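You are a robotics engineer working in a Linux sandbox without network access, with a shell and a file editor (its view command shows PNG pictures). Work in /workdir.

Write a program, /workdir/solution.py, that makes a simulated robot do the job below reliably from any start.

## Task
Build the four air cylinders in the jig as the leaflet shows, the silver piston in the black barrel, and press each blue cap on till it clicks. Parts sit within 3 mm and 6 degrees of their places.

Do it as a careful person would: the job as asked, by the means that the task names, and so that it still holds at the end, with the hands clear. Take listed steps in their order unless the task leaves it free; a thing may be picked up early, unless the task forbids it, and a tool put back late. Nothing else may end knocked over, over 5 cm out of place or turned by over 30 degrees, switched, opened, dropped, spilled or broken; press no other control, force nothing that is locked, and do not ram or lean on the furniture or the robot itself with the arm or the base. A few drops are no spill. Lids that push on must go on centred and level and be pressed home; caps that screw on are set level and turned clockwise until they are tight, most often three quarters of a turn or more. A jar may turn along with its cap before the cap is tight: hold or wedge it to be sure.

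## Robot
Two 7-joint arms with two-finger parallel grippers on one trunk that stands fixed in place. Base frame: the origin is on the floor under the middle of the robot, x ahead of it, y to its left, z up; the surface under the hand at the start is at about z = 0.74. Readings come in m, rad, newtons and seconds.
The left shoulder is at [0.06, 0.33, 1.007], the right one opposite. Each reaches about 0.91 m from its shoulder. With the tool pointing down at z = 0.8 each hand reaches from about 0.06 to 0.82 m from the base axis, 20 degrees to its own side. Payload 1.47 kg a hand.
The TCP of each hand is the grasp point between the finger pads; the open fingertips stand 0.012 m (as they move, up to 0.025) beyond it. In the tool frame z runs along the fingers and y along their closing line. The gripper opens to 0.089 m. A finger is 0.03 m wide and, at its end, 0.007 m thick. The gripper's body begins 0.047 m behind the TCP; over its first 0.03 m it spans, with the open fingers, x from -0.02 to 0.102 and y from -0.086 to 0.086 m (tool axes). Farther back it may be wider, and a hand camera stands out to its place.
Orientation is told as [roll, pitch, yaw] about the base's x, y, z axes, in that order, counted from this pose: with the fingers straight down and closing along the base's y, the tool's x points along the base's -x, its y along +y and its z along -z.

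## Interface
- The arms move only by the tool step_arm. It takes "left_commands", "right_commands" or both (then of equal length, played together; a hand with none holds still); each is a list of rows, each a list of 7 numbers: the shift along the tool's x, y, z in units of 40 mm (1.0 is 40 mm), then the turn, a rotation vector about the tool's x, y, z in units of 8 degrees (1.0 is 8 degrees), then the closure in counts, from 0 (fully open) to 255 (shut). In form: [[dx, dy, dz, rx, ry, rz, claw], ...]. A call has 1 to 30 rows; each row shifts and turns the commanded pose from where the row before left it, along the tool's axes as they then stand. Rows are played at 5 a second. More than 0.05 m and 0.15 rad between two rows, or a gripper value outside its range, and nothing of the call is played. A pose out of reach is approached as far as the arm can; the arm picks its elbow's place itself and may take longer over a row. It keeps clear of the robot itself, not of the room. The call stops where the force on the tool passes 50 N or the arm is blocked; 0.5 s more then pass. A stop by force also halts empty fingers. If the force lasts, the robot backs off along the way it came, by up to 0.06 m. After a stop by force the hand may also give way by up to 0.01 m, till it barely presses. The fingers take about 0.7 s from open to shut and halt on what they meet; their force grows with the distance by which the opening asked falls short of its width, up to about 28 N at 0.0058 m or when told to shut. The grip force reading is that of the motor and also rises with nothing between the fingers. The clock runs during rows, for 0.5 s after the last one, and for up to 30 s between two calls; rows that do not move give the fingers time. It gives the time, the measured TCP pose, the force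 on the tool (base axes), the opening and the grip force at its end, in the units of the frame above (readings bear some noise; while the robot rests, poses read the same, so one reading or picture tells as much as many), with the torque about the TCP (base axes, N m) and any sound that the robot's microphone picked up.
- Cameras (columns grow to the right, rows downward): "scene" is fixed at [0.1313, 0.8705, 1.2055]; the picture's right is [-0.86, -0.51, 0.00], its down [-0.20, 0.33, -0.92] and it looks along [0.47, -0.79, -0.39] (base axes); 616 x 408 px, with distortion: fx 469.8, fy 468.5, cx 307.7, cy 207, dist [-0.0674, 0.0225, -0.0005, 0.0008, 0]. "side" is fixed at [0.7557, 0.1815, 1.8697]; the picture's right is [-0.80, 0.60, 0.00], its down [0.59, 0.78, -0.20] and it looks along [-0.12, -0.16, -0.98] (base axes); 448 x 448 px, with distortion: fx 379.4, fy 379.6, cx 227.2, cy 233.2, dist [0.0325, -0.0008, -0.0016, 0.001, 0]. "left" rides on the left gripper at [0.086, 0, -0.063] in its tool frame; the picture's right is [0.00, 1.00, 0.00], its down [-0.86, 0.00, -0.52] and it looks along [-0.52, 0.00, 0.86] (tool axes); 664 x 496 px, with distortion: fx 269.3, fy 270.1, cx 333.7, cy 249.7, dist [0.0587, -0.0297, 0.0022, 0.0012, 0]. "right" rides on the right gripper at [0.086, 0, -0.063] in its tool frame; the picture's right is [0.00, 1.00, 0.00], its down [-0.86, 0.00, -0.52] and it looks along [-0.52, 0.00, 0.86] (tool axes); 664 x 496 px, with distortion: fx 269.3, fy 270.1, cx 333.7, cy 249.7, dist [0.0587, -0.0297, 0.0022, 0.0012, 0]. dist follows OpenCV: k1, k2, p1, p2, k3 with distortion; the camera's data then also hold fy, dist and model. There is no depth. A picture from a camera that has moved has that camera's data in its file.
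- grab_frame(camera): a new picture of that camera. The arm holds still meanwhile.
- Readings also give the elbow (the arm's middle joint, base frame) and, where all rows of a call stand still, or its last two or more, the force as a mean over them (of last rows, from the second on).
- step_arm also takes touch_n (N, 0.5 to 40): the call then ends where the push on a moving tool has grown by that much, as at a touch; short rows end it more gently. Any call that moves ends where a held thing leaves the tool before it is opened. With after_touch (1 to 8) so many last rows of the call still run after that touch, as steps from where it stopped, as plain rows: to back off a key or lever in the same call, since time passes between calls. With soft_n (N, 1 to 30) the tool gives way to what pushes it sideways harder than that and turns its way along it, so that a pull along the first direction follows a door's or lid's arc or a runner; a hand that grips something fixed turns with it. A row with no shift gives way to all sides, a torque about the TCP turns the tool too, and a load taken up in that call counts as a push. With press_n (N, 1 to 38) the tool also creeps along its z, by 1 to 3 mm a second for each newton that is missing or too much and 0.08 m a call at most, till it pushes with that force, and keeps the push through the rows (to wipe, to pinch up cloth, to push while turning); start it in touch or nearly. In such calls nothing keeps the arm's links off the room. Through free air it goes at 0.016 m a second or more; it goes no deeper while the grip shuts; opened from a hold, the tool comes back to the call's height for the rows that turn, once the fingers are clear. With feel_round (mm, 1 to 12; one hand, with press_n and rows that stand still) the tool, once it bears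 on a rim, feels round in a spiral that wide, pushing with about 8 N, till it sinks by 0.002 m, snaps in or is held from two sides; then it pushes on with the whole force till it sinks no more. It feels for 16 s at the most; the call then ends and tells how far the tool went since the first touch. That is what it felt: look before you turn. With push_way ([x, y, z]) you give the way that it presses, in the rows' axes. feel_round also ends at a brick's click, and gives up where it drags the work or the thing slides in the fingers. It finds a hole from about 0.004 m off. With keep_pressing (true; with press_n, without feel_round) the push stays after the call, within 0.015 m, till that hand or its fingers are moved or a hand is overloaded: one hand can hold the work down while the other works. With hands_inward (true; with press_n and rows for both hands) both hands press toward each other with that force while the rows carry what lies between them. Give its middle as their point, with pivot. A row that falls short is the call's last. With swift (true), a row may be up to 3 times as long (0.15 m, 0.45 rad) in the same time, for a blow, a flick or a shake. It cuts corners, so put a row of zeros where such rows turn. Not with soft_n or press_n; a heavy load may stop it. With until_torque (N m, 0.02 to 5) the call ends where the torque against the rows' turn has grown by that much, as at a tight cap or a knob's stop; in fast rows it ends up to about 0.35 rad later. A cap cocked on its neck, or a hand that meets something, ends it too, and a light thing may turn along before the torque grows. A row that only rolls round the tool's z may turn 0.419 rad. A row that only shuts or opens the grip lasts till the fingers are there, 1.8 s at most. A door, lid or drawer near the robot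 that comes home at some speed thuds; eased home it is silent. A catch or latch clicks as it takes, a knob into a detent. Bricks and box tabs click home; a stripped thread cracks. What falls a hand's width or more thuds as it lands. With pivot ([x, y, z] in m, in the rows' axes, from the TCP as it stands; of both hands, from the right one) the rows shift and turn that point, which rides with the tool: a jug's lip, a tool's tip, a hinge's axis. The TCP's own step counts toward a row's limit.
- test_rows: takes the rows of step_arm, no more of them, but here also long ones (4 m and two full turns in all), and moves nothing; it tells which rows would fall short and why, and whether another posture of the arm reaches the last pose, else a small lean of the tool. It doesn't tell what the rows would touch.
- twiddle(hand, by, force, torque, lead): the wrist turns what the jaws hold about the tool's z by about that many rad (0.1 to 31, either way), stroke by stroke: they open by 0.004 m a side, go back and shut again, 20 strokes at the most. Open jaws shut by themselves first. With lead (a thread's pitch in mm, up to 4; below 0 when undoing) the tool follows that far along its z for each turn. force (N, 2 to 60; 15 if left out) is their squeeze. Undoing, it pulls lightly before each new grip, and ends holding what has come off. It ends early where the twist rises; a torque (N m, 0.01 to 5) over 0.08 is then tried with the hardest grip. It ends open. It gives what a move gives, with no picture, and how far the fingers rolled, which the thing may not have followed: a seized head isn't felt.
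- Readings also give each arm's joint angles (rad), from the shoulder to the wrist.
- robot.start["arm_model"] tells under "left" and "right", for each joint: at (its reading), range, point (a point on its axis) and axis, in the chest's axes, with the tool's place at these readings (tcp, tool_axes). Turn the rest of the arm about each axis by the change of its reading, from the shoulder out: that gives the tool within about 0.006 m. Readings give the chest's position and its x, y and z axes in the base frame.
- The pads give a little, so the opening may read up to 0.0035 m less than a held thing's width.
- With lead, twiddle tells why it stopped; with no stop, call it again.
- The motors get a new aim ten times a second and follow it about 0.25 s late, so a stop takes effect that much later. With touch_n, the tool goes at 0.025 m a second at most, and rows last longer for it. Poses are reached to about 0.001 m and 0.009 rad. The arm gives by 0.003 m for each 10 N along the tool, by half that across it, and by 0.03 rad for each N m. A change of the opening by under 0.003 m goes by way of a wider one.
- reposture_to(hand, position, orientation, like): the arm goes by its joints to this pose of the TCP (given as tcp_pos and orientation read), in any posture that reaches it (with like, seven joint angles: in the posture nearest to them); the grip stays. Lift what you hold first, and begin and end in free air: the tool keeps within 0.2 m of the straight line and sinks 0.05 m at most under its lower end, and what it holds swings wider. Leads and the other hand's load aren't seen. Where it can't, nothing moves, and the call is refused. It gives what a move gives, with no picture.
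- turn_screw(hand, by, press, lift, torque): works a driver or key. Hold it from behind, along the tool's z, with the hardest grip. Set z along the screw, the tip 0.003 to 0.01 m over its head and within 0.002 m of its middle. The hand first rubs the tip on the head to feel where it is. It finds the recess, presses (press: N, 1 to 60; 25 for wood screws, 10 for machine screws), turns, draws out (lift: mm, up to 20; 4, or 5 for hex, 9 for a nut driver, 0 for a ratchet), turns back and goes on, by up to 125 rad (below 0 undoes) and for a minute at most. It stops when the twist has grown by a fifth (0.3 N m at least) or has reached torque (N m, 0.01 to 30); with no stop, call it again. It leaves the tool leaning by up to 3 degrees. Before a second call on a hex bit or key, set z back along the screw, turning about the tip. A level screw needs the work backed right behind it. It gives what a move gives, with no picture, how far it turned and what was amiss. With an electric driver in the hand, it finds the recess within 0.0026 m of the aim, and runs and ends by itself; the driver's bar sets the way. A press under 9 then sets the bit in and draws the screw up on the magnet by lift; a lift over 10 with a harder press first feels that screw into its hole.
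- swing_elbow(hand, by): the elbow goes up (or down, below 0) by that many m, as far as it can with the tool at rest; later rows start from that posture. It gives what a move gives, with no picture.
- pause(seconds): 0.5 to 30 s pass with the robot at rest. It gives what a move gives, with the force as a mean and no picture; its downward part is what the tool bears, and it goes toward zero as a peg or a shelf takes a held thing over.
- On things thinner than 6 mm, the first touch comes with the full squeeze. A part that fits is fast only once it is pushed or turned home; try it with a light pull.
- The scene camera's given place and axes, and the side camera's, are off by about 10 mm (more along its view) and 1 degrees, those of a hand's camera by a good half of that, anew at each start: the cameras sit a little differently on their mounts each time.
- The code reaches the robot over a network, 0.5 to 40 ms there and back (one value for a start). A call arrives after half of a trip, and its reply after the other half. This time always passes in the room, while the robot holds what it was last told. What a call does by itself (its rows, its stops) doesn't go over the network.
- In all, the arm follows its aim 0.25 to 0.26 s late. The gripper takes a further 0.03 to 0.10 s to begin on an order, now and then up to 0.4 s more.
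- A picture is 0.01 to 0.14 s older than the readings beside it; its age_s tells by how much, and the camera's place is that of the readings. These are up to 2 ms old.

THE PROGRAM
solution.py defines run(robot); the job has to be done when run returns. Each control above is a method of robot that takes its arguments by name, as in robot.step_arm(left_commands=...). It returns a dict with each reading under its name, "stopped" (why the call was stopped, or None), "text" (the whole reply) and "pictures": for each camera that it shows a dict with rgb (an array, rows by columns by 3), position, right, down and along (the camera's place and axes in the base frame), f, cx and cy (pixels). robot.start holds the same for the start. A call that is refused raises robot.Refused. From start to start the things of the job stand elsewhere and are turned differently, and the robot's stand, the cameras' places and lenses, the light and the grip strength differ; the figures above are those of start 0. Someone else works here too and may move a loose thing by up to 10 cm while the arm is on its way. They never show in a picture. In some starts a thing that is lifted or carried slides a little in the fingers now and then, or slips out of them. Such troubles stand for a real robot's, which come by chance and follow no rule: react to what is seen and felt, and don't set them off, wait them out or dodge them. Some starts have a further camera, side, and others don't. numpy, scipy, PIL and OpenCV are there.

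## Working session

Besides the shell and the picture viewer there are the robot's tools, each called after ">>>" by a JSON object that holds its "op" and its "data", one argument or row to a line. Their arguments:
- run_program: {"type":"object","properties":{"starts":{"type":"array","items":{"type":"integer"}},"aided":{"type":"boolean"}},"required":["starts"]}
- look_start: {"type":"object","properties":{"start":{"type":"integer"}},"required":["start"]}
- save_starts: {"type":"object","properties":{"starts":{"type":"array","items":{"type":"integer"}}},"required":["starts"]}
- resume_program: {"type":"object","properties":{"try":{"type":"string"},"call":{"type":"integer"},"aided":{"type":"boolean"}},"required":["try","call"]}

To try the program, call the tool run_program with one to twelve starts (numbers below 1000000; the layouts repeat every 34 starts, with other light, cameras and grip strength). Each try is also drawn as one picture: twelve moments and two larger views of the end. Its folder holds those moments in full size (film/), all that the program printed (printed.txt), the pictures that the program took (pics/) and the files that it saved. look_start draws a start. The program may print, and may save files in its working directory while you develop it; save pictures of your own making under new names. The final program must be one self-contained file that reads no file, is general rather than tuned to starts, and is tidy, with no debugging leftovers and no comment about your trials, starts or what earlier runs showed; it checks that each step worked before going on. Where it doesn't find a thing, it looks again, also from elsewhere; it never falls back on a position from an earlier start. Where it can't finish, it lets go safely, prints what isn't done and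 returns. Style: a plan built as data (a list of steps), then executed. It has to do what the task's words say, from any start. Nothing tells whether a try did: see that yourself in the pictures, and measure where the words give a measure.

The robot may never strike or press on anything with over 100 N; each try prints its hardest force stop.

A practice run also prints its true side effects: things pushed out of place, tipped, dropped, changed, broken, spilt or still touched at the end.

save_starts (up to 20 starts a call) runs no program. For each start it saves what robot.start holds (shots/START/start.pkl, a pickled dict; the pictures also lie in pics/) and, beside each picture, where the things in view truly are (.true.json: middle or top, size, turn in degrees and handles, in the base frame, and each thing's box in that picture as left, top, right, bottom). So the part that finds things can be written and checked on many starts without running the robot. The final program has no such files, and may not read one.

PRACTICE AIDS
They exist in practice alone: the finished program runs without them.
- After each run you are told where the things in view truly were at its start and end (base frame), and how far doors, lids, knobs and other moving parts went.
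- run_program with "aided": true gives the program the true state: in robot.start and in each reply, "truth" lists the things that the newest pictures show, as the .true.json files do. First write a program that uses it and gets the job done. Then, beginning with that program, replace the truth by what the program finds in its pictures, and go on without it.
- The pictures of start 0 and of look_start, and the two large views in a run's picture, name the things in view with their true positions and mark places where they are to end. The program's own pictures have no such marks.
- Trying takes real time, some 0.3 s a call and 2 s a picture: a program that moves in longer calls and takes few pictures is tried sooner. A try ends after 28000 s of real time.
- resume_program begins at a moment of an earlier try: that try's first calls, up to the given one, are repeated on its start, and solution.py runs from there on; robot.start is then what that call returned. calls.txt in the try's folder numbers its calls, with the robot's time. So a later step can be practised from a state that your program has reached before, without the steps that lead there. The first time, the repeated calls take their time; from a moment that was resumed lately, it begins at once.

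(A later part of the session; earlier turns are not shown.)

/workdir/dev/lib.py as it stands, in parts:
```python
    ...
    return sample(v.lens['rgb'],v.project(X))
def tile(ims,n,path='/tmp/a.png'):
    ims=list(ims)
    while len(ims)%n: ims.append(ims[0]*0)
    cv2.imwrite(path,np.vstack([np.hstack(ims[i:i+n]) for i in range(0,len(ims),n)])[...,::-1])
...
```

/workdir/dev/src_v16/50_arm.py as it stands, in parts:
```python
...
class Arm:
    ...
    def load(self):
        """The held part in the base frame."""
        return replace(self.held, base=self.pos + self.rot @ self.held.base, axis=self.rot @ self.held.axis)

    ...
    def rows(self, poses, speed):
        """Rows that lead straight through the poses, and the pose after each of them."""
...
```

View /workdir/runs/021_start116/film.png

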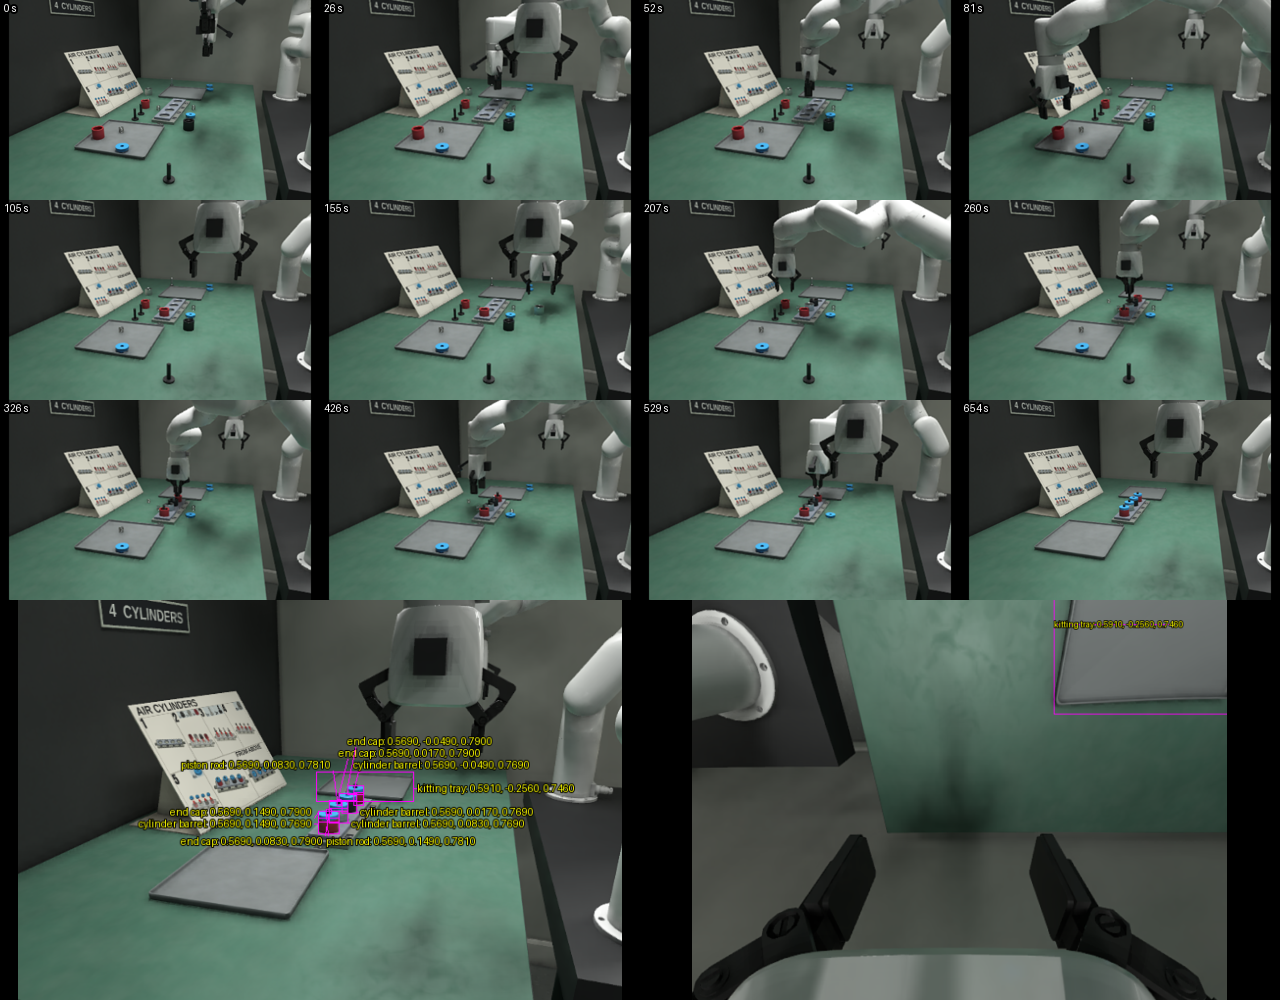

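```bash
cd /workdir; ls runs/021_start116; ls runs/021_start116/pics | tail -12; ls runs/021_start116/pics | wc -l; tail -30 runs/021_start116/calls.txt | cut -c1-200; cat runs/021_start116/pics/$(ls runs/021_start116/pics | grep json | tail -1)
```

```text
calls.txt
film
film.png
pics
printed.txt
solution.py
407_right.json
407_right.png
414_right.json
414_right.png
417_right.json
417_right.png
421_right.json
421_right.png
424_right.json
424_right.png
430_right.json
430_right.png
198
358 605.6 s step_arm
359 609.1 s step_arm
360 610.2 s step_arm
361 610.3 s grab_frame
362 616.0 s step_arm
363 616.7 s reposture_to
364 616.8 s grab_frame
365 617.5 s step_arm
366 621.5 s step_arm
367 622.5 s step_arm
368 623.4 s step_arm
369 625.3 s step_arm
370 625.3 s grab_frame
371 628.7 s step_arm
372 629.4 s reposture_to
373 629.5 s grab_frame
374 631.3 s step_arm
375 634.8 s step_arm
376 635.9 s step_arm
377 635.9 s grab_frame
378 641.1 s step_arm
379 641.8 s reposture_to
380 641.9 s grab_frame
381 642.6 s step_arm
382 646.6 s step_arm
383 647.5 s step_arm
384 648.4 s step_arm
385 650.3 s step_arm
386 650.3 s grab_frame
387 653.5 s step_arm
{"position": [0.5673, 0.0026, 0.9036], "right": [1.0, -0.001, 0.0005], "down": [-0.0011, -0.856, 0.5169], "along": [-0.0, -0.5169, -0.856], "f": 269.3, "cx": 333.7, "cy": 249.7, "fy": 270.1, "dist": [0.0587, -0.0297, 0.0022, 0.0012, 0], "model": "radial", "age_s": 0.043}
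```

```bash
cd /workdir; cat > dev/ver.py <<'E'
"""ver.py RUN start:jigy ...  close-ups of each pocket before and after its cap"""
import sys,glob,json,cv2,numpy as np
run=sys.argv[1]; rows=[]
for a in sys.argv[2:]:
    s,jy=a.split(':'); jy=float(jy); d=f'/workdir/runs/{run}_start{s}/pics/'
    cams=[(f,json.load(open(f))) for f in sorted(glob.glob(d+'*_left.json')+glob.glob(d+'*_right.json'),key=lambda f:int(f.split('/')[-1].split('_')[0]))]
    bef,aft=[],[]
    for py in (0.099,0.033,-0.033,-0.099):
        P=np.array([0.5685,jy+py,0.785]); crops=[]
        for f,c in cams:
            p=np.array(c['position']); al=np.array(c['along']); h=-al[:2]/np.linalg.norm(al[:2])
            if np.linalg.norm(p[:2]-0.051*h-P[:2])<0.008 and p[2]<0.92 and abs(h[1])>0.99:
                q=P-p; z=q@al; u=c['cx']+c['f']*(q@c['right'])/z; v=c['cy']+c['fy']*(q@c['down'])/z
                im=cv2.imread(f[:-4]+'png'); cr=cv2.getRectSubPix(im,(110,110),(float(u),float(v)))
                m=cr[35:75,35:75].astype(int); blue=((m[...,0]>m[...,2]*1.5+10)).mean()>0.25
                crops.append((blue,cv2.resize(cr,(190,190),interpolation=cv2.INTER_CUBIC)))
        z=np.zeros((190,190,3),np.uint8)
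        g=lambda im:(255*(im/255.)**0.7).astype(np.uint8)
        bef.append(g(([z]+[c for b,c in crops if not b])[-1])); aft.append(([z]+[c for b,c in crops if b])[-1])
    r=np.hstack(bef+aft); cv2.putText(r,s,(2,16),0,0.6,(0,255,255),2); rows.append(r)
cv2.imwrite('/tmp/a.png',np.vstack(rows))
E
python3 dev/ver.py 021 104:-0.1 111:-0.1 112:0 113:0.05 114:0 115:-0.05 116:0.05 117:0
```

```text
(no output)
```

View /tmp/a.png

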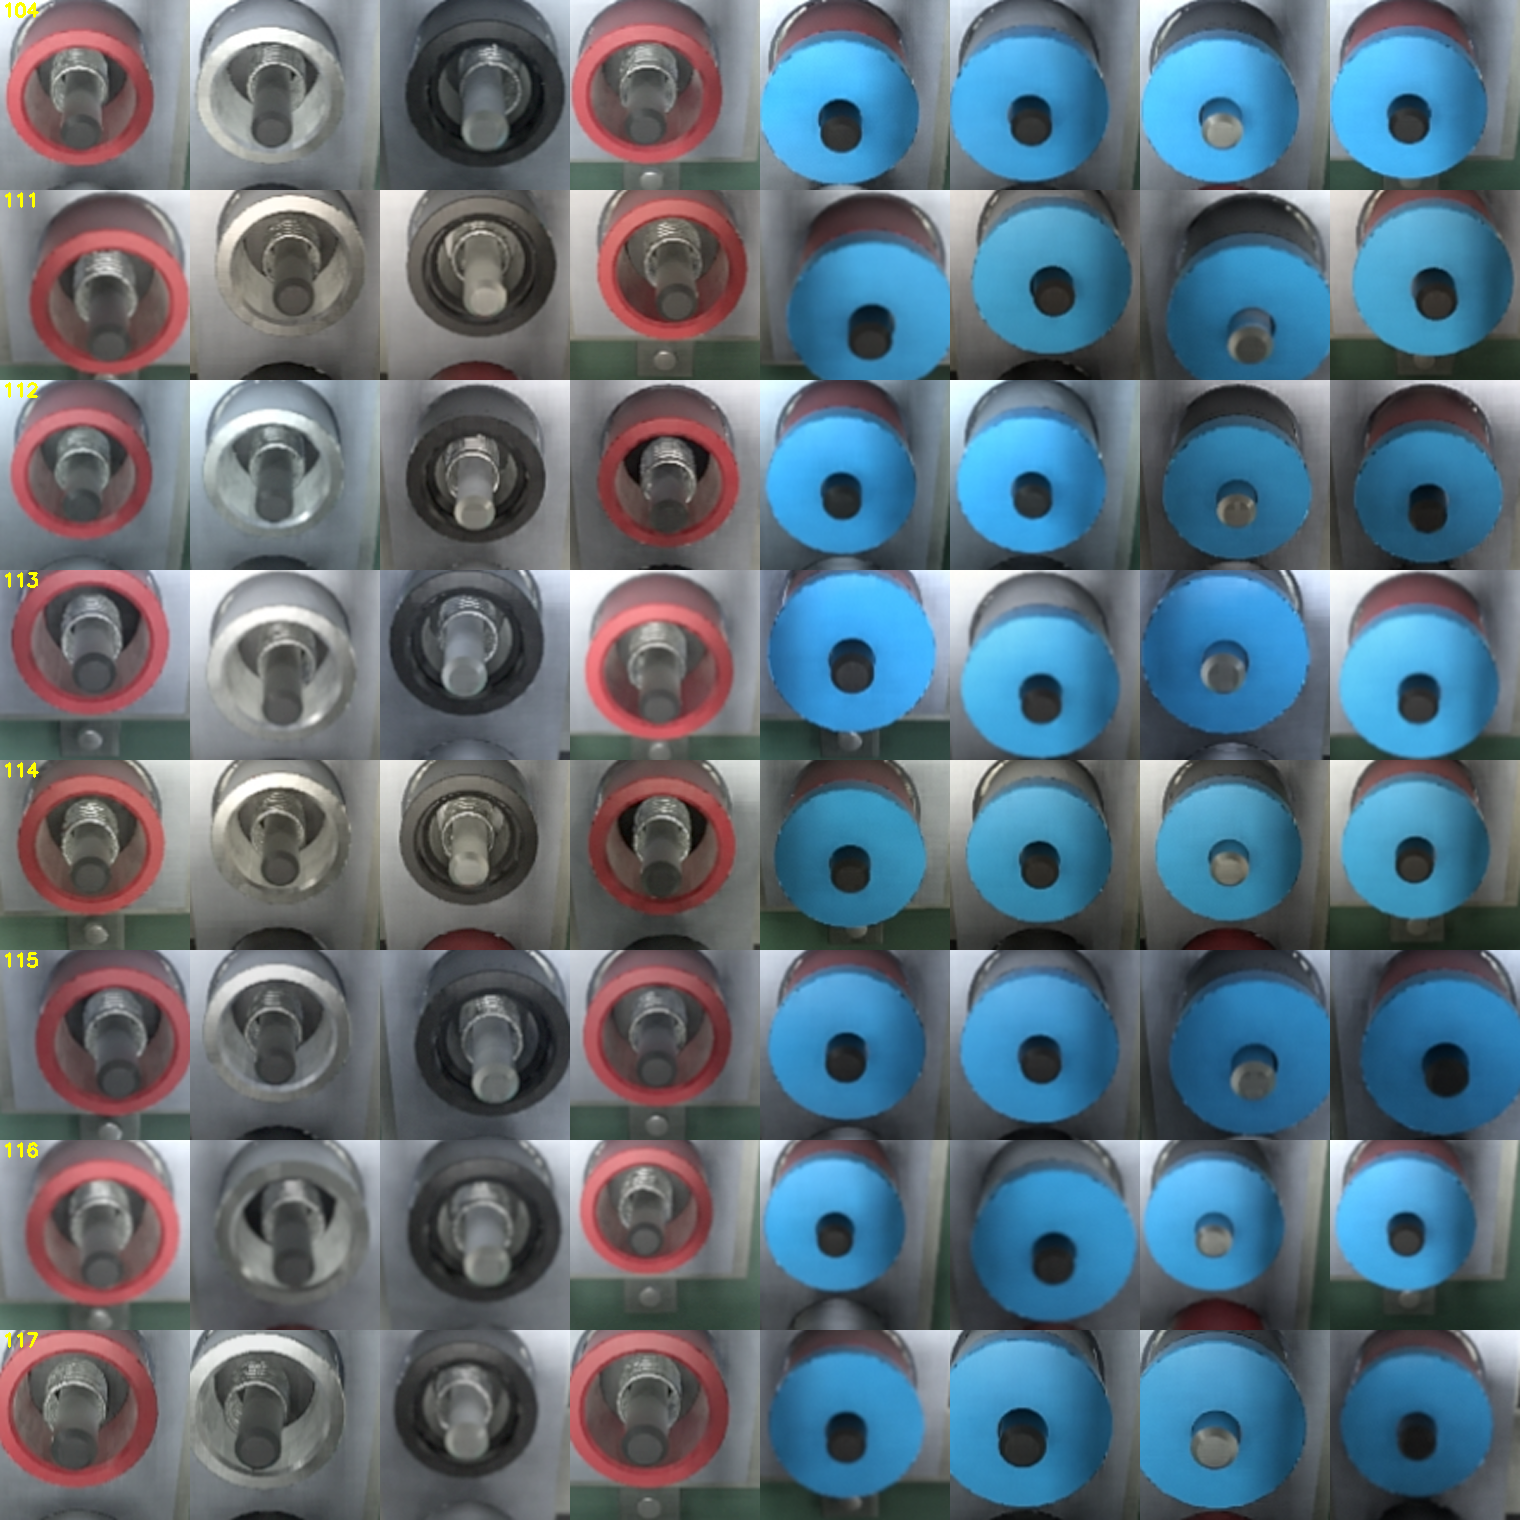

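>>> {"op": "run_program", "data": {
  "starts": [118,119,120,121,122,123,124,125]
}}

```text
start 118: the program ran to its end; ended at 775 s after 442 calls; force stops 0; side effects: none; picture: runs/022_start118/film.png
truly, at the start (base frame, m): cylinder barrel middle [0.577, 0.344, 0.761], turned -175.0 degrees; piston rod middle [0.627, -0.005, 0.764], turned 26.0 degrees; return spring middle [0.716, -0.051, 0.75], turned 74.0 degrees; cylinder barrel middle [0.761, -0.37, 0.757], turned 23.0 degrees; piston rod middle [0.608, 0.242, 0.768], turned 97.0 degrees; return spring middle [0.668, -0.551, 0.75], turned 125.0 degrees; cylinder barrel middle [0.384, 0.198, 0.757], turned -119.0 degrees; piston rod middle [0.692, -0.408, 0.768], turned -102.0 degrees; return spring middle [0.834, 0.265, 0.75], turned -142.0 degrees; cylinder barrel middle [0.401, -0.367, 0.757], turned 81.0 degrees; piston rod middle [0.537, 0.42, 0.764], turned -9.0 degrees; return spring middle [0.656, -0.129, 0.75], turned -154.0 degrees; end cap middle [0.417, 0.001, 0.746], turned 99.0 degrees; end cap middle [0.443, -0.1, 0.746], turned 85.0 degrees; end cap middle [0.694, 0.041, 0.746], turned -61.0 degrees; end cap middle [0.853, -0.359, 0.746], turned 54.0 degrees
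truly, at the end (base frame, m): cylinder barrel middle [0.568, -0.15, 0.769], turned -174.0 degrees; piston rod middle [0.569, 0.05, 0.781], turned 26.0 degrees; return spring middle [0.568, -0.084, 0.773], turned 129.0 degrees; cylinder barrel middle [0.569, -0.017, 0.769], turned 118.0 degrees; piston rod middle [0.569, -0.017, 0.781], turned 67.0 degrees; return spring middle [0.57, -0.016, 0.773], turned -170.0 degrees; cylinder barrel middle [0.568, -0.083, 0.769], turned -134.0 degrees; piston rod middle [0.568, -0.084, 0.781], turned -57.0 degrees; return spring middle [0.567, -0.151, 0.773], turned 141.0 degrees; cylinder barrel middle [0.569, 0.05, 0.769], turned 124.0 degrees; piston rod middle [0.567, -0.15, 0.781], turned -56.0 degrees; return spring middle [0.569, 0.052, 0.773], turned -135.0 degrees; end cap middle [0.569, 0.05, 0.79], turned 83.0 degrees; end cap middle [0.569, -0.017, 0.79], turned 100.0 degrees; end cap middle [0.568, -0.083, 0.79], turned -42.0 degrees; end cap middle [0.568, -0.15, 0.79], turned -172.0 degrees
black piston in pocket 4: the part slid in the fingers or did not go in
blue cap in pocket 3: stopped in row 8 (left hand): the held thing left the tool; the commanded pose is now the measured one
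All four cylinders are built.

start 119: the program ran to its end; ended at 1029 s after 546 calls; force stops 0; side effects: none; picture: runs/022_start119/film.png
truly, at the start (base frame, m): cylinder barrel middle [0.707, -0.023, 0.757], turned 62.0 degrees; piston rod middle [0.801, -0.154, 0.764], turned -117.0 degrees; return spring middle [0.811, 0.239, 0.75], turned -163.0 degrees; cylinder barrel middle [0.738, -0.183, 0.757], turned -129.0 degrees; piston rod middle [0.652, 0.35, 0.764], turned -71.0 degrees; return spring middle [0.687, -0.472, 0.754], turned 27.0 degrees; cylinder barrel middle [0.692, 0.134, 0.761], turned 49.0 degrees; piston rod middle [0.499, -0.397, 0.764], turned 128.0 degrees; return spring middle [0.735, 0.052, 0.75], turned 167.0 degrees; cylinder barrel middle [0.404, -0.365, 0.757], turned -36.0 degrees; piston rod middle [0.887, 0.233, 0.764], turned -75.0 degrees; return spring middle [0.544, -0.233, 0.75], turned 16.0 degrees; end cap middle [0.41, -0.094, 0.746], turned -111.0 degrees; end cap middle [0.488, -0.095, 0.746], turned -12.0 degrees; end cap middle [0.795, 0.319, 0.746], turned 46.0 degrees; end cap middle [0.626, -0.371, 0.75], turned 103.0 degrees
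truly, at the end (base frame, m): cylinder barrel middle [0.619, -0.199, 0.769], turned 123.0 degrees; piston rod middle [0.619, -0.067, 0.781], turned -27.0 degrees; return spring middle [0.619, -0.198, 0.773], turned 98.0 degrees; cylinder barrel middle [0.619, -0.067, 0.769], turned -115.0 degrees; piston rod middle [0.619, -0.002, 0.781], turned -101.0 degrees; return spring middle [0.621, -0.002, 0.773], turned 83.0 degrees; cylinder barrel middle [0.619, -0.133, 0.769], turned 6.0 degrees; piston rod middle [0.619, -0.132, 0.781], turned 170.0 degrees; return spring middle [0.619, -0.132, 0.773], turned 105.0 degrees; cylinder barrel middle [0.619, -0.002, 0.769], turned 11.0 degrees; piston rod middle [0.619, -0.199, 0.781], turned 166.0 degrees; return spring middle [0.618, -0.067, 0.773], turned 164.0 degrees; end cap middle [0.619, -0.067, 0.79], turned -110.0 degrees; end cap middle [0.619, -0.002, 0.79], turned 4.0 degrees; end cap middle [0.619, -0.199, 0.79], turned -62.0 degrees; end cap middle [0.619, -0.133, 0.79], turned 134.0 degrees
black piston in pocket 4: the fingers missed the black piston
spring in pocket 2: stopped in row 13 (right hand): the held thing left the tool; the commanded pose is now the measured one
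All four cylinders are built.

start 120: the program ran to its end; ended at 670 s after 399 calls; force stops 0; side effects: none; picture: runs/022_start120/film.png
truly, at the start (base frame, m): cylinder barrel middle [0.438, -0.003, 0.757], turned 142.0 degrees; piston rod middle [0.681, -0.05, 0.764], turned -8.0 degrees; return spring middle [0.47, 0.181, 0.75], turned 76.0 degrees; cylinder barrel middle [0.417, -0.148, 0.757], turned -56.0 degrees; piston rod middle [0.559, 0.327, 0.768], turned -108.0 degrees; return spring middle [0.393, -0.343, 0.75], turned -144.0 degrees; cylinder barrel middle [0.617, 0.335, 0.761], turned 17.0 degrees; piston rod middle [0.595, -0.337, 0.768], turned 14.0 degrees; return spring middle [0.515, 0.253, 0.754], turned -3.0 degrees; cylinder barrel middle [0.312, -0.213, 0.757], turned -57.0 degrees; piston rod middle [0.352, 0.293, 0.764], turned -140.0 degrees; return spring middle [0.557, -0.504, 0.75], turned 11.0 degrees; end cap middle [0.472, 0.077, 0.746], turned 22.0 degrees; end cap middle [0.549, -0.398, 0.75], turned 167.0 degrees; end cap middle [0.646, 0.115, 0.746], turned 135.0 degrees; end cap middle [0.869, -0.237, 0.746], turned -160.0 degrees
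truly, at the end (base frame, m): cylinder barrel middle [0.568, 0.048, 0.769], turned 157.0 degrees; piston rod middle [0.568, 0.048, 0.781], turned 8.0 degrees; return spring middle [0.567, 0.048, 0.773], turned 80.0 degrees; cylinder barrel middle [0.569, -0.017, 0.769], turned -42.0 degrees; piston rod middle [0.568, -0.016, 0.781], turned -140.0 degrees; return spring middle [0.569, -0.016, 0.773], turned -120.0 degrees; cylinder barrel middle [0.569, -0.083, 0.769], turned -34.0 degrees; piston rod middle [0.569, -0.083, 0.781], turned 44.0 degrees; return spring middle [0.567, -0.149, 0.773], turned -88.0 degrees; cylinder barrel middle [0.567, -0.149, 0.769], turned -40.0 degrees; piston rod middle [0.567, -0.149, 0.781], turned -150.0 degrees; return spring middle [0.57, -0.083, 0.773], turned 20.0 degrees; end cap middle [0.569, -0.017, 0.79], turned -39.0 degrees; end cap middle [0.569, -0.083, 0.79], turned -133.0 degrees; end cap middle [0.568, 0.048, 0.79], turned 135.0 degrees; end cap middle [0.567, -0.149, 0.79], turned -54.0 degrees
black piston in pocket 4: stopped in row 26 (left hand): the held thing left the tool; the commanded pose is now the measured one
All four cylinders are built.

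start 121: the program ran to its end; ended at 727 s after 415 calls; force stops 0; side effects: none; picture: runs/022_start121/film.png
truly, at the start (base frame, m): cylinder barrel middle [0.798, 0.234, 0.757], turned 120.0 degrees; piston rod middle [0.43, -0.412, 0.764], turned 29.0 degrees; return spring middle [0.695, 0.42, 0.75], turned 37.0 degrees; cylinder barrel middle [0.445, -0.156, 0.757], turned -91.0 degrees; piston rod middle [0.613, 0.355, 0.768], turned 106.0 degrees; return spring middle [0.719, -0.139, 0.75], turned -85.0 degrees; cylinder barrel middle [0.734, 0.026, 0.757], turned -97.0 degrees; piston rod middle [0.626, -0.283, 0.768], turned -5.0 degrees; return spring middle [0.562, 0.135, 0.75], turned 121.0 degrees; cylinder barrel middle [0.658, -0.145, 0.757], turned -58.0 degrees; piston rod middle [0.614, 0.296, 0.768], turned 126.0 degrees; return spring middle [0.633, -0.387, 0.754], turned 2.0 degrees; end cap middle [0.694, 0.266, 0.75], turned 100.0 degrees; end cap middle [0.685, -0.551, 0.746], turned 53.0 degrees; end cap middle [0.682, 0.112, 0.746], turned -48.0 degrees; end cap middle [0.701, -0.343, 0.75], turned 44.0 degrees
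truly, at the end (base frame, m): cylinder barrel middle [0.569, -0.149, 0.769], turned 45.0 degrees; piston rod middle [0.569, -0.149, 0.781], turned 74.0 degrees; return spring middle [0.569, -0.083, 0.773], turned -18.0 degrees; cylinder barrel middle [0.568, -0.016, 0.769], turned 11.0 degrees; piston rod middle [0.567, -0.015, 0.781], turned 76.0 degrees; return spring middle [0.569, 0.048, 0.773], turned -67.0 degrees; cylinder barrel middle [0.569, -0.083, 0.769], turned -126.0 degrees; piston rod middle [0.569, -0.083, 0.781], turned 25.0 degrees; cylinder barrel middle [0.569, 0.049, 0.769], turned -59.0 degrees; piston rod middle [0.569, 0.049, 0.781], turned 97.0 degrees; return spring middle [0.568, -0.015, 0.773], turned 50.0 degrees; end cap middle [0.568, -0.016, 0.79], turned 25.0 degrees; end cap middle [0.569, -0.149, 0.79], turned 99.0 degrees; end cap middle [0.569, 0.049, 0.79], turned -62.0 degrees; end cap middle [0.569, -0.083, 0.79], turned 134.0 degrees; kitting tray middle [0.618, -0.36, 0.746], turned -90.0 degrees
silver barrel in pocket 2: stopped in row 8 (left hand): the held thing left the tool; the commanded pose is now the measured one
All four cylinders are built.

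start 122: the program ran to its end; ended at 673 s after 395 calls; force stops 0; side effects: none; picture: runs/022_start122/film.png
truly, at the start (base frame, m): cylinder barrel middle [0.708, 0.014, 0.757], turned -92.0 degrees; piston rod middle [0.403, -0.09, 0.764], turned -119.0 degrees; return spring middle [0.662, 0.103, 0.75], turned -148.0 degrees; cylinder barrel middle [0.707, -0.075, 0.757], turned -104.0 degrees; piston rod middle [0.75, 0.103, 0.764], turned -166.0 degrees; return spring middle [0.696, -0.485, 0.75], turned 50.0 degrees; cylinder barrel middle [0.448, 0.004, 0.757], turned 58.0 degrees; piston rod middle [0.652, -0.018, 0.764], turned 73.0 degrees; return spring middle [0.757, 0.302, 0.75], turned 75.0 degrees; cylinder barrel middle [0.718, -0.202, 0.757], turned 120.0 degrees; piston rod middle [0.684, 0.203, 0.768], turned -127.0 degrees; return spring middle [0.396, -0.506, 0.75], turned 95.0 degrees; end cap middle [0.377, 0.221, 0.746], turned 8.0 degrees; end cap middle [0.573, -0.276, 0.75], turned 175.0 degrees; end cap middle [0.551, 0.364, 0.75], turned -19.0 degrees; end cap middle [0.642, -0.529, 0.746], turned -18.0 degrees
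truly, at the end (base frame, m): cylinder barrel middle [0.569, -0.149, 0.769], turned 161.0 degrees; piston rod middle [0.568, -0.016, 0.781], turned -121.0 degrees; cylinder barrel middle [0.568, -0.016, 0.769], turned -90.0 degrees; piston rod middle [0.569, -0.149, 0.781], turned -91.0 degrees; return spring middle [0.567, -0.149, 0.773], turned 93.0 degrees; cylinder barrel middle [0.569, -0.083, 0.769], turned 43.0 degrees; piston rod middle [0.569, -0.083, 0.781], turned 74.0 degrees; return spring middle [0.569, -0.082, 0.773], turned 79.0 degrees; cylinder barrel middle [0.568, 0.049, 0.769], turned 134.0 degrees; piston rod middle [0.568, 0.048, 0.781], turned -142.0 degrees; return spring middle [0.569, -0.016, 0.773], turned 165.0 degrees; end cap middle [0.568, 0.049, 0.79], turned -8.0 degrees; end cap middle [0.568, -0.016, 0.79], turned 175.0 degrees; end cap middle [0.569, -0.149, 0.79], turned -18.0 degrees; end cap middle [0.569, -0.083, 0.79], turned 27.0 degrees; kitting tray middle [0.618, -0.36, 0.746], turned -90.0 degrees
All four cylinders are built.

start 123: the program ran to its end; ended at 849 s after 473 calls; force stops 0; side effects: none; picture: runs/022_start123/film.png
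truly, at the start (base frame, m): cylinder barrel middle [0.7, 0.176, 0.757], turned -66.0 degrees; piston rod middle [0.762, -0.115, 0.764], turned 130.0 degrees; return spring middle [0.369, 0.46, 0.75], turned -114.0 degrees; cylinder barrel middle [0.768, -0.289, 0.757], turned 69.0 degrees; piston rod middle [0.382, 0.384, 0.764], turned 38.0 degrees; return spring middle [0.719, 0.12, 0.75], turned 127.0 degrees; cylinder barrel middle [0.465, 0.201, 0.757], turned -12.0 degrees; piston rod middle [0.397, -0.025, 0.764], turned 6.0 degrees; return spring middle [0.431, 0.45, 0.75], turned -51.0 degrees; cylinder barrel middle [0.836, -0.106, 0.757], turned -29.0 degrees; piston rod middle [0.73, 0.251, 0.764], turned 99.0 degrees; return spring middle [0.646, -0.215, 0.754], turned 107.0 degrees; end cap middle [0.585, 0.313, 0.749], turned 5.0 degrees; end cap middle [0.684, 0.049, 0.746], turned 8.0 degrees; end cap middle [0.843, 0.456, 0.746], turned 67.0 degrees; end cap middle [0.527, -0.191, 0.75], turned -148.0 degrees
truly, at the end (base frame, m): cylinder barrel middle [0.569, 0.249, 0.769], turned -80.0 degrees; piston rod middle [0.569, 0.052, 0.781], turned 169.0 degrees; cylinder barrel middle [0.569, 0.182, 0.769], turned -169.0 degrees; piston rod middle [0.569, 0.182, 0.781], turned -9.0 degrees; return spring middle [0.571, 0.182, 0.773], turned 114.0 degrees; cylinder barrel middle [0.569, 0.118, 0.769], turned -26.0 degrees; piston rod middle [0.569, 0.118, 0.781], turned 21.0 degrees; cylinder barrel middle [0.569, 0.052, 0.769], turned 12.0 degrees; piston rod middle [0.569, 0.248, 0.781], turned 73.0 degrees; return spring middle [0.568, 0.119, 0.773], turned 131.0 degrees; end cap middle [0.569, 0.052, 0.79], turned -21.0 degrees; end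 cap middle [0.569, 0.249, 0.79], turned -8.0 degrees; end cap middle [0.569, 0.118, 0.79], turned -19.0 degrees; end cap middle [0.569, 0.182, 0.79], turned -45.0 degrees; kitting tray middle [0.618, 0.46, 0.746], turned -90.0 degrees; kitting tray middle [0.603, -0.152, 0.746], turned -90.0 degrees
silver barrel in pocket 2: the silver barrel looks black from near
blue cap in pocket 3: the blue cap slipped out
All four cylinders are built.

start 124: the program ran to its end; ended at 677 s after 396 calls; force stops 0; side effects: none; picture: runs/022_start124/film.png
truly, at the start (base frame, m): cylinder barrel middle [0.736, -0.158, 0.757], turned 100.0 degrees; piston rod middle [0.665, -0.406, 0.768], turned -43.0 degrees; return spring middle [0.74, 0.122, 0.754], turned 127.0 degrees; cylinder barrel middle [0.655, -0.237, 0.757], turned -171.0 degrees; piston rod middle [0.745, 0.19, 0.768], turned 65.0 degrees; return spring middle [0.426, -0.347, 0.75], turned -141.0 degrees; cylinder barrel middle [0.722, 0.024, 0.757], turned -23.0 degrees; piston rod middle [0.473, -0.207, 0.764], turned 91.0 degrees; return spring middle [0.434, 0.043, 0.75], turned -171.0 degrees; cylinder barrel middle [0.646, -0.47, 0.761], turned -16.0 degrees; piston rod middle [0.562, 0.262, 0.768], turned -22.0 degrees; return spring middle [0.636, -0.041, 0.75], turned 170.0 degrees; end cap middle [0.707, -0.073, 0.746], turned -15.0 degrees; end cap middle [0.385, -0.265, 0.746], turned -176.0 degrees; end cap middle [0.662, 0.408, 0.746], turned -99.0 degrees; end cap middle [0.609, -0.399, 0.75], turned -171.0 degrees
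truly, at the end (base frame, m): cylinder barrel middle [0.569, 0.0, 0.769], turned 100.0 degrees; piston rod middle [0.568, -0.066, 0.781], turned 2.0 degrees; return spring middle [0.567, -0.196, 0.773], turned 15.0 degrees; cylinder barrel middle [0.568, -0.066, 0.769], turned -127.0 degrees; piston rod middle [0.568, -0.198, 0.781], turned 20.0 degrees; cylinder barrel middle [0.568, -0.133, 0.769], turned -55.0 degrees; piston rod middle [0.568, -0.133, 0.781], turned 104.0 degrees; cylinder barrel middle [0.568, -0.198, 0.769], turned 30.0 degrees; piston rod middle [0.569, 0.0, 0.781], turned -53.0 degrees; return spring middle [0.568, -0.065, 0.773], turned -91.0 degrees; end cap middle [0.568, -0.066, 0.79], turned 0.0 degrees; end cap middle [0.569, 0.0, 0.79], turned -162.0 degrees; end cap middle [0.568, -0.198, 0.79], turned -173.0 degrees; end cap middle [0.568, -0.133, 0.79], turned -127.0 degrees; kitting tray middle [0.625, -0.452, 0.746], turned -87.0 degrees; kitting tray middle [0.648, 0.198, 0.746], turned -91.0 degrees
All four cylinders are built.

start 125: the program ran to its end; ended at 738 s after 409 calls; force stops 0; side effects: none; picture: runs/022_start125/film.png
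truly, at the start (base frame, m): cylinder barrel middle [0.733, -0.172, 0.757], turned 71.0 degrees; piston rod middle [0.861, -0.417, 0.764], turned -43.0 degrees; return spring middle [0.742, -0.094, 0.75], turned 180.0 degrees; cylinder barrel middle [0.415, -0.366, 0.757], turned 150.0 degrees; piston rod middle [0.634, 0.25, 0.768], turned -171.0 degrees; return spring middle [0.669, -0.109, 0.75], turned -126.0 degrees; cylinder barrel middle [0.623, 0.131, 0.757], turned -114.0 degrees; piston rod middle [0.622, -0.373, 0.768], turned 126.0 degrees; return spring middle [0.786, 0.21, 0.75], turned 150.0 degrees; cylinder barrel middle [0.381, -0.467, 0.757], turned 48.0 degrees; piston rod middle [0.736, 0.395, 0.764], turned 173.0 degrees; return spring middle [0.696, 0.033, 0.75], turned 4.0 degrees; end cap middle [0.591, 0.303, 0.75], turned 148.0 degrees; end cap middle [0.585, -0.534, 0.746], turned 160.0 degrees; end cap middle [0.723, 0.09, 0.746], turned -176.0 degrees; end cap middle [0.792, -0.336, 0.746], turned -76.0 degrees
truly, at the end (base frame, m): cylinder barrel middle [0.569, 0.049, 0.769], turned 86.0 degrees; piston rod middle [0.568, -0.15, 0.781], turned 92.0 degrees; cylinder barrel middle [0.568, -0.018, 0.769], turned -165.0 degrees; piston rod middle [0.569, 0.049, 0.781], turned 169.0 degrees; cylinder barrel middle [0.568, -0.083, 0.769], turned -129.0 degrees; piston rod middle [0.568, -0.083, 0.781], turned 156.0 degrees; cylinder barrel middle [0.568, -0.15, 0.769], turned 109.0 degrees; piston rod middle [0.568, -0.018, 0.781], turned 128.0 degrees; end cap middle [0.569, 0.049, 0.79], turned 118.0 degrees; end cap middle [0.568, -0.083, 0.79], turned -140.0 degrees; end cap middle [0.568, -0.018, 0.79], turned 169.0 degrees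; end cap middle [0.568, -0.15, 0.79], turned -166.0 degrees; kitting tray middle [0.569, 0.304, 0.746], turned -84.0 degrees; kitting tray middle [0.618, -0.36, 0.746], turned -90.0 degrees
black piston in pocket 1: the black piston is not where it was seen
All four cylinders are built.
```

```bash
cd /workdir; sed -i "s/s,jy=a.split(':'); jy=float(jy);/s,jy,*jx=a.split(':'); jy=float(jy); jx=float(jx[0]) if jx else 0.5685;/; s/P=np.array(\[0.5685,/P=np.array([jx,/" dev/ver.py; python3 dev/ver.py 022 118:-0.05 119:-0.1:0.619 120:-0.05 121:-0.05 122:-0.05 123:0.15 124:-0.1 125:-0.05
```

```text
(no output)
```

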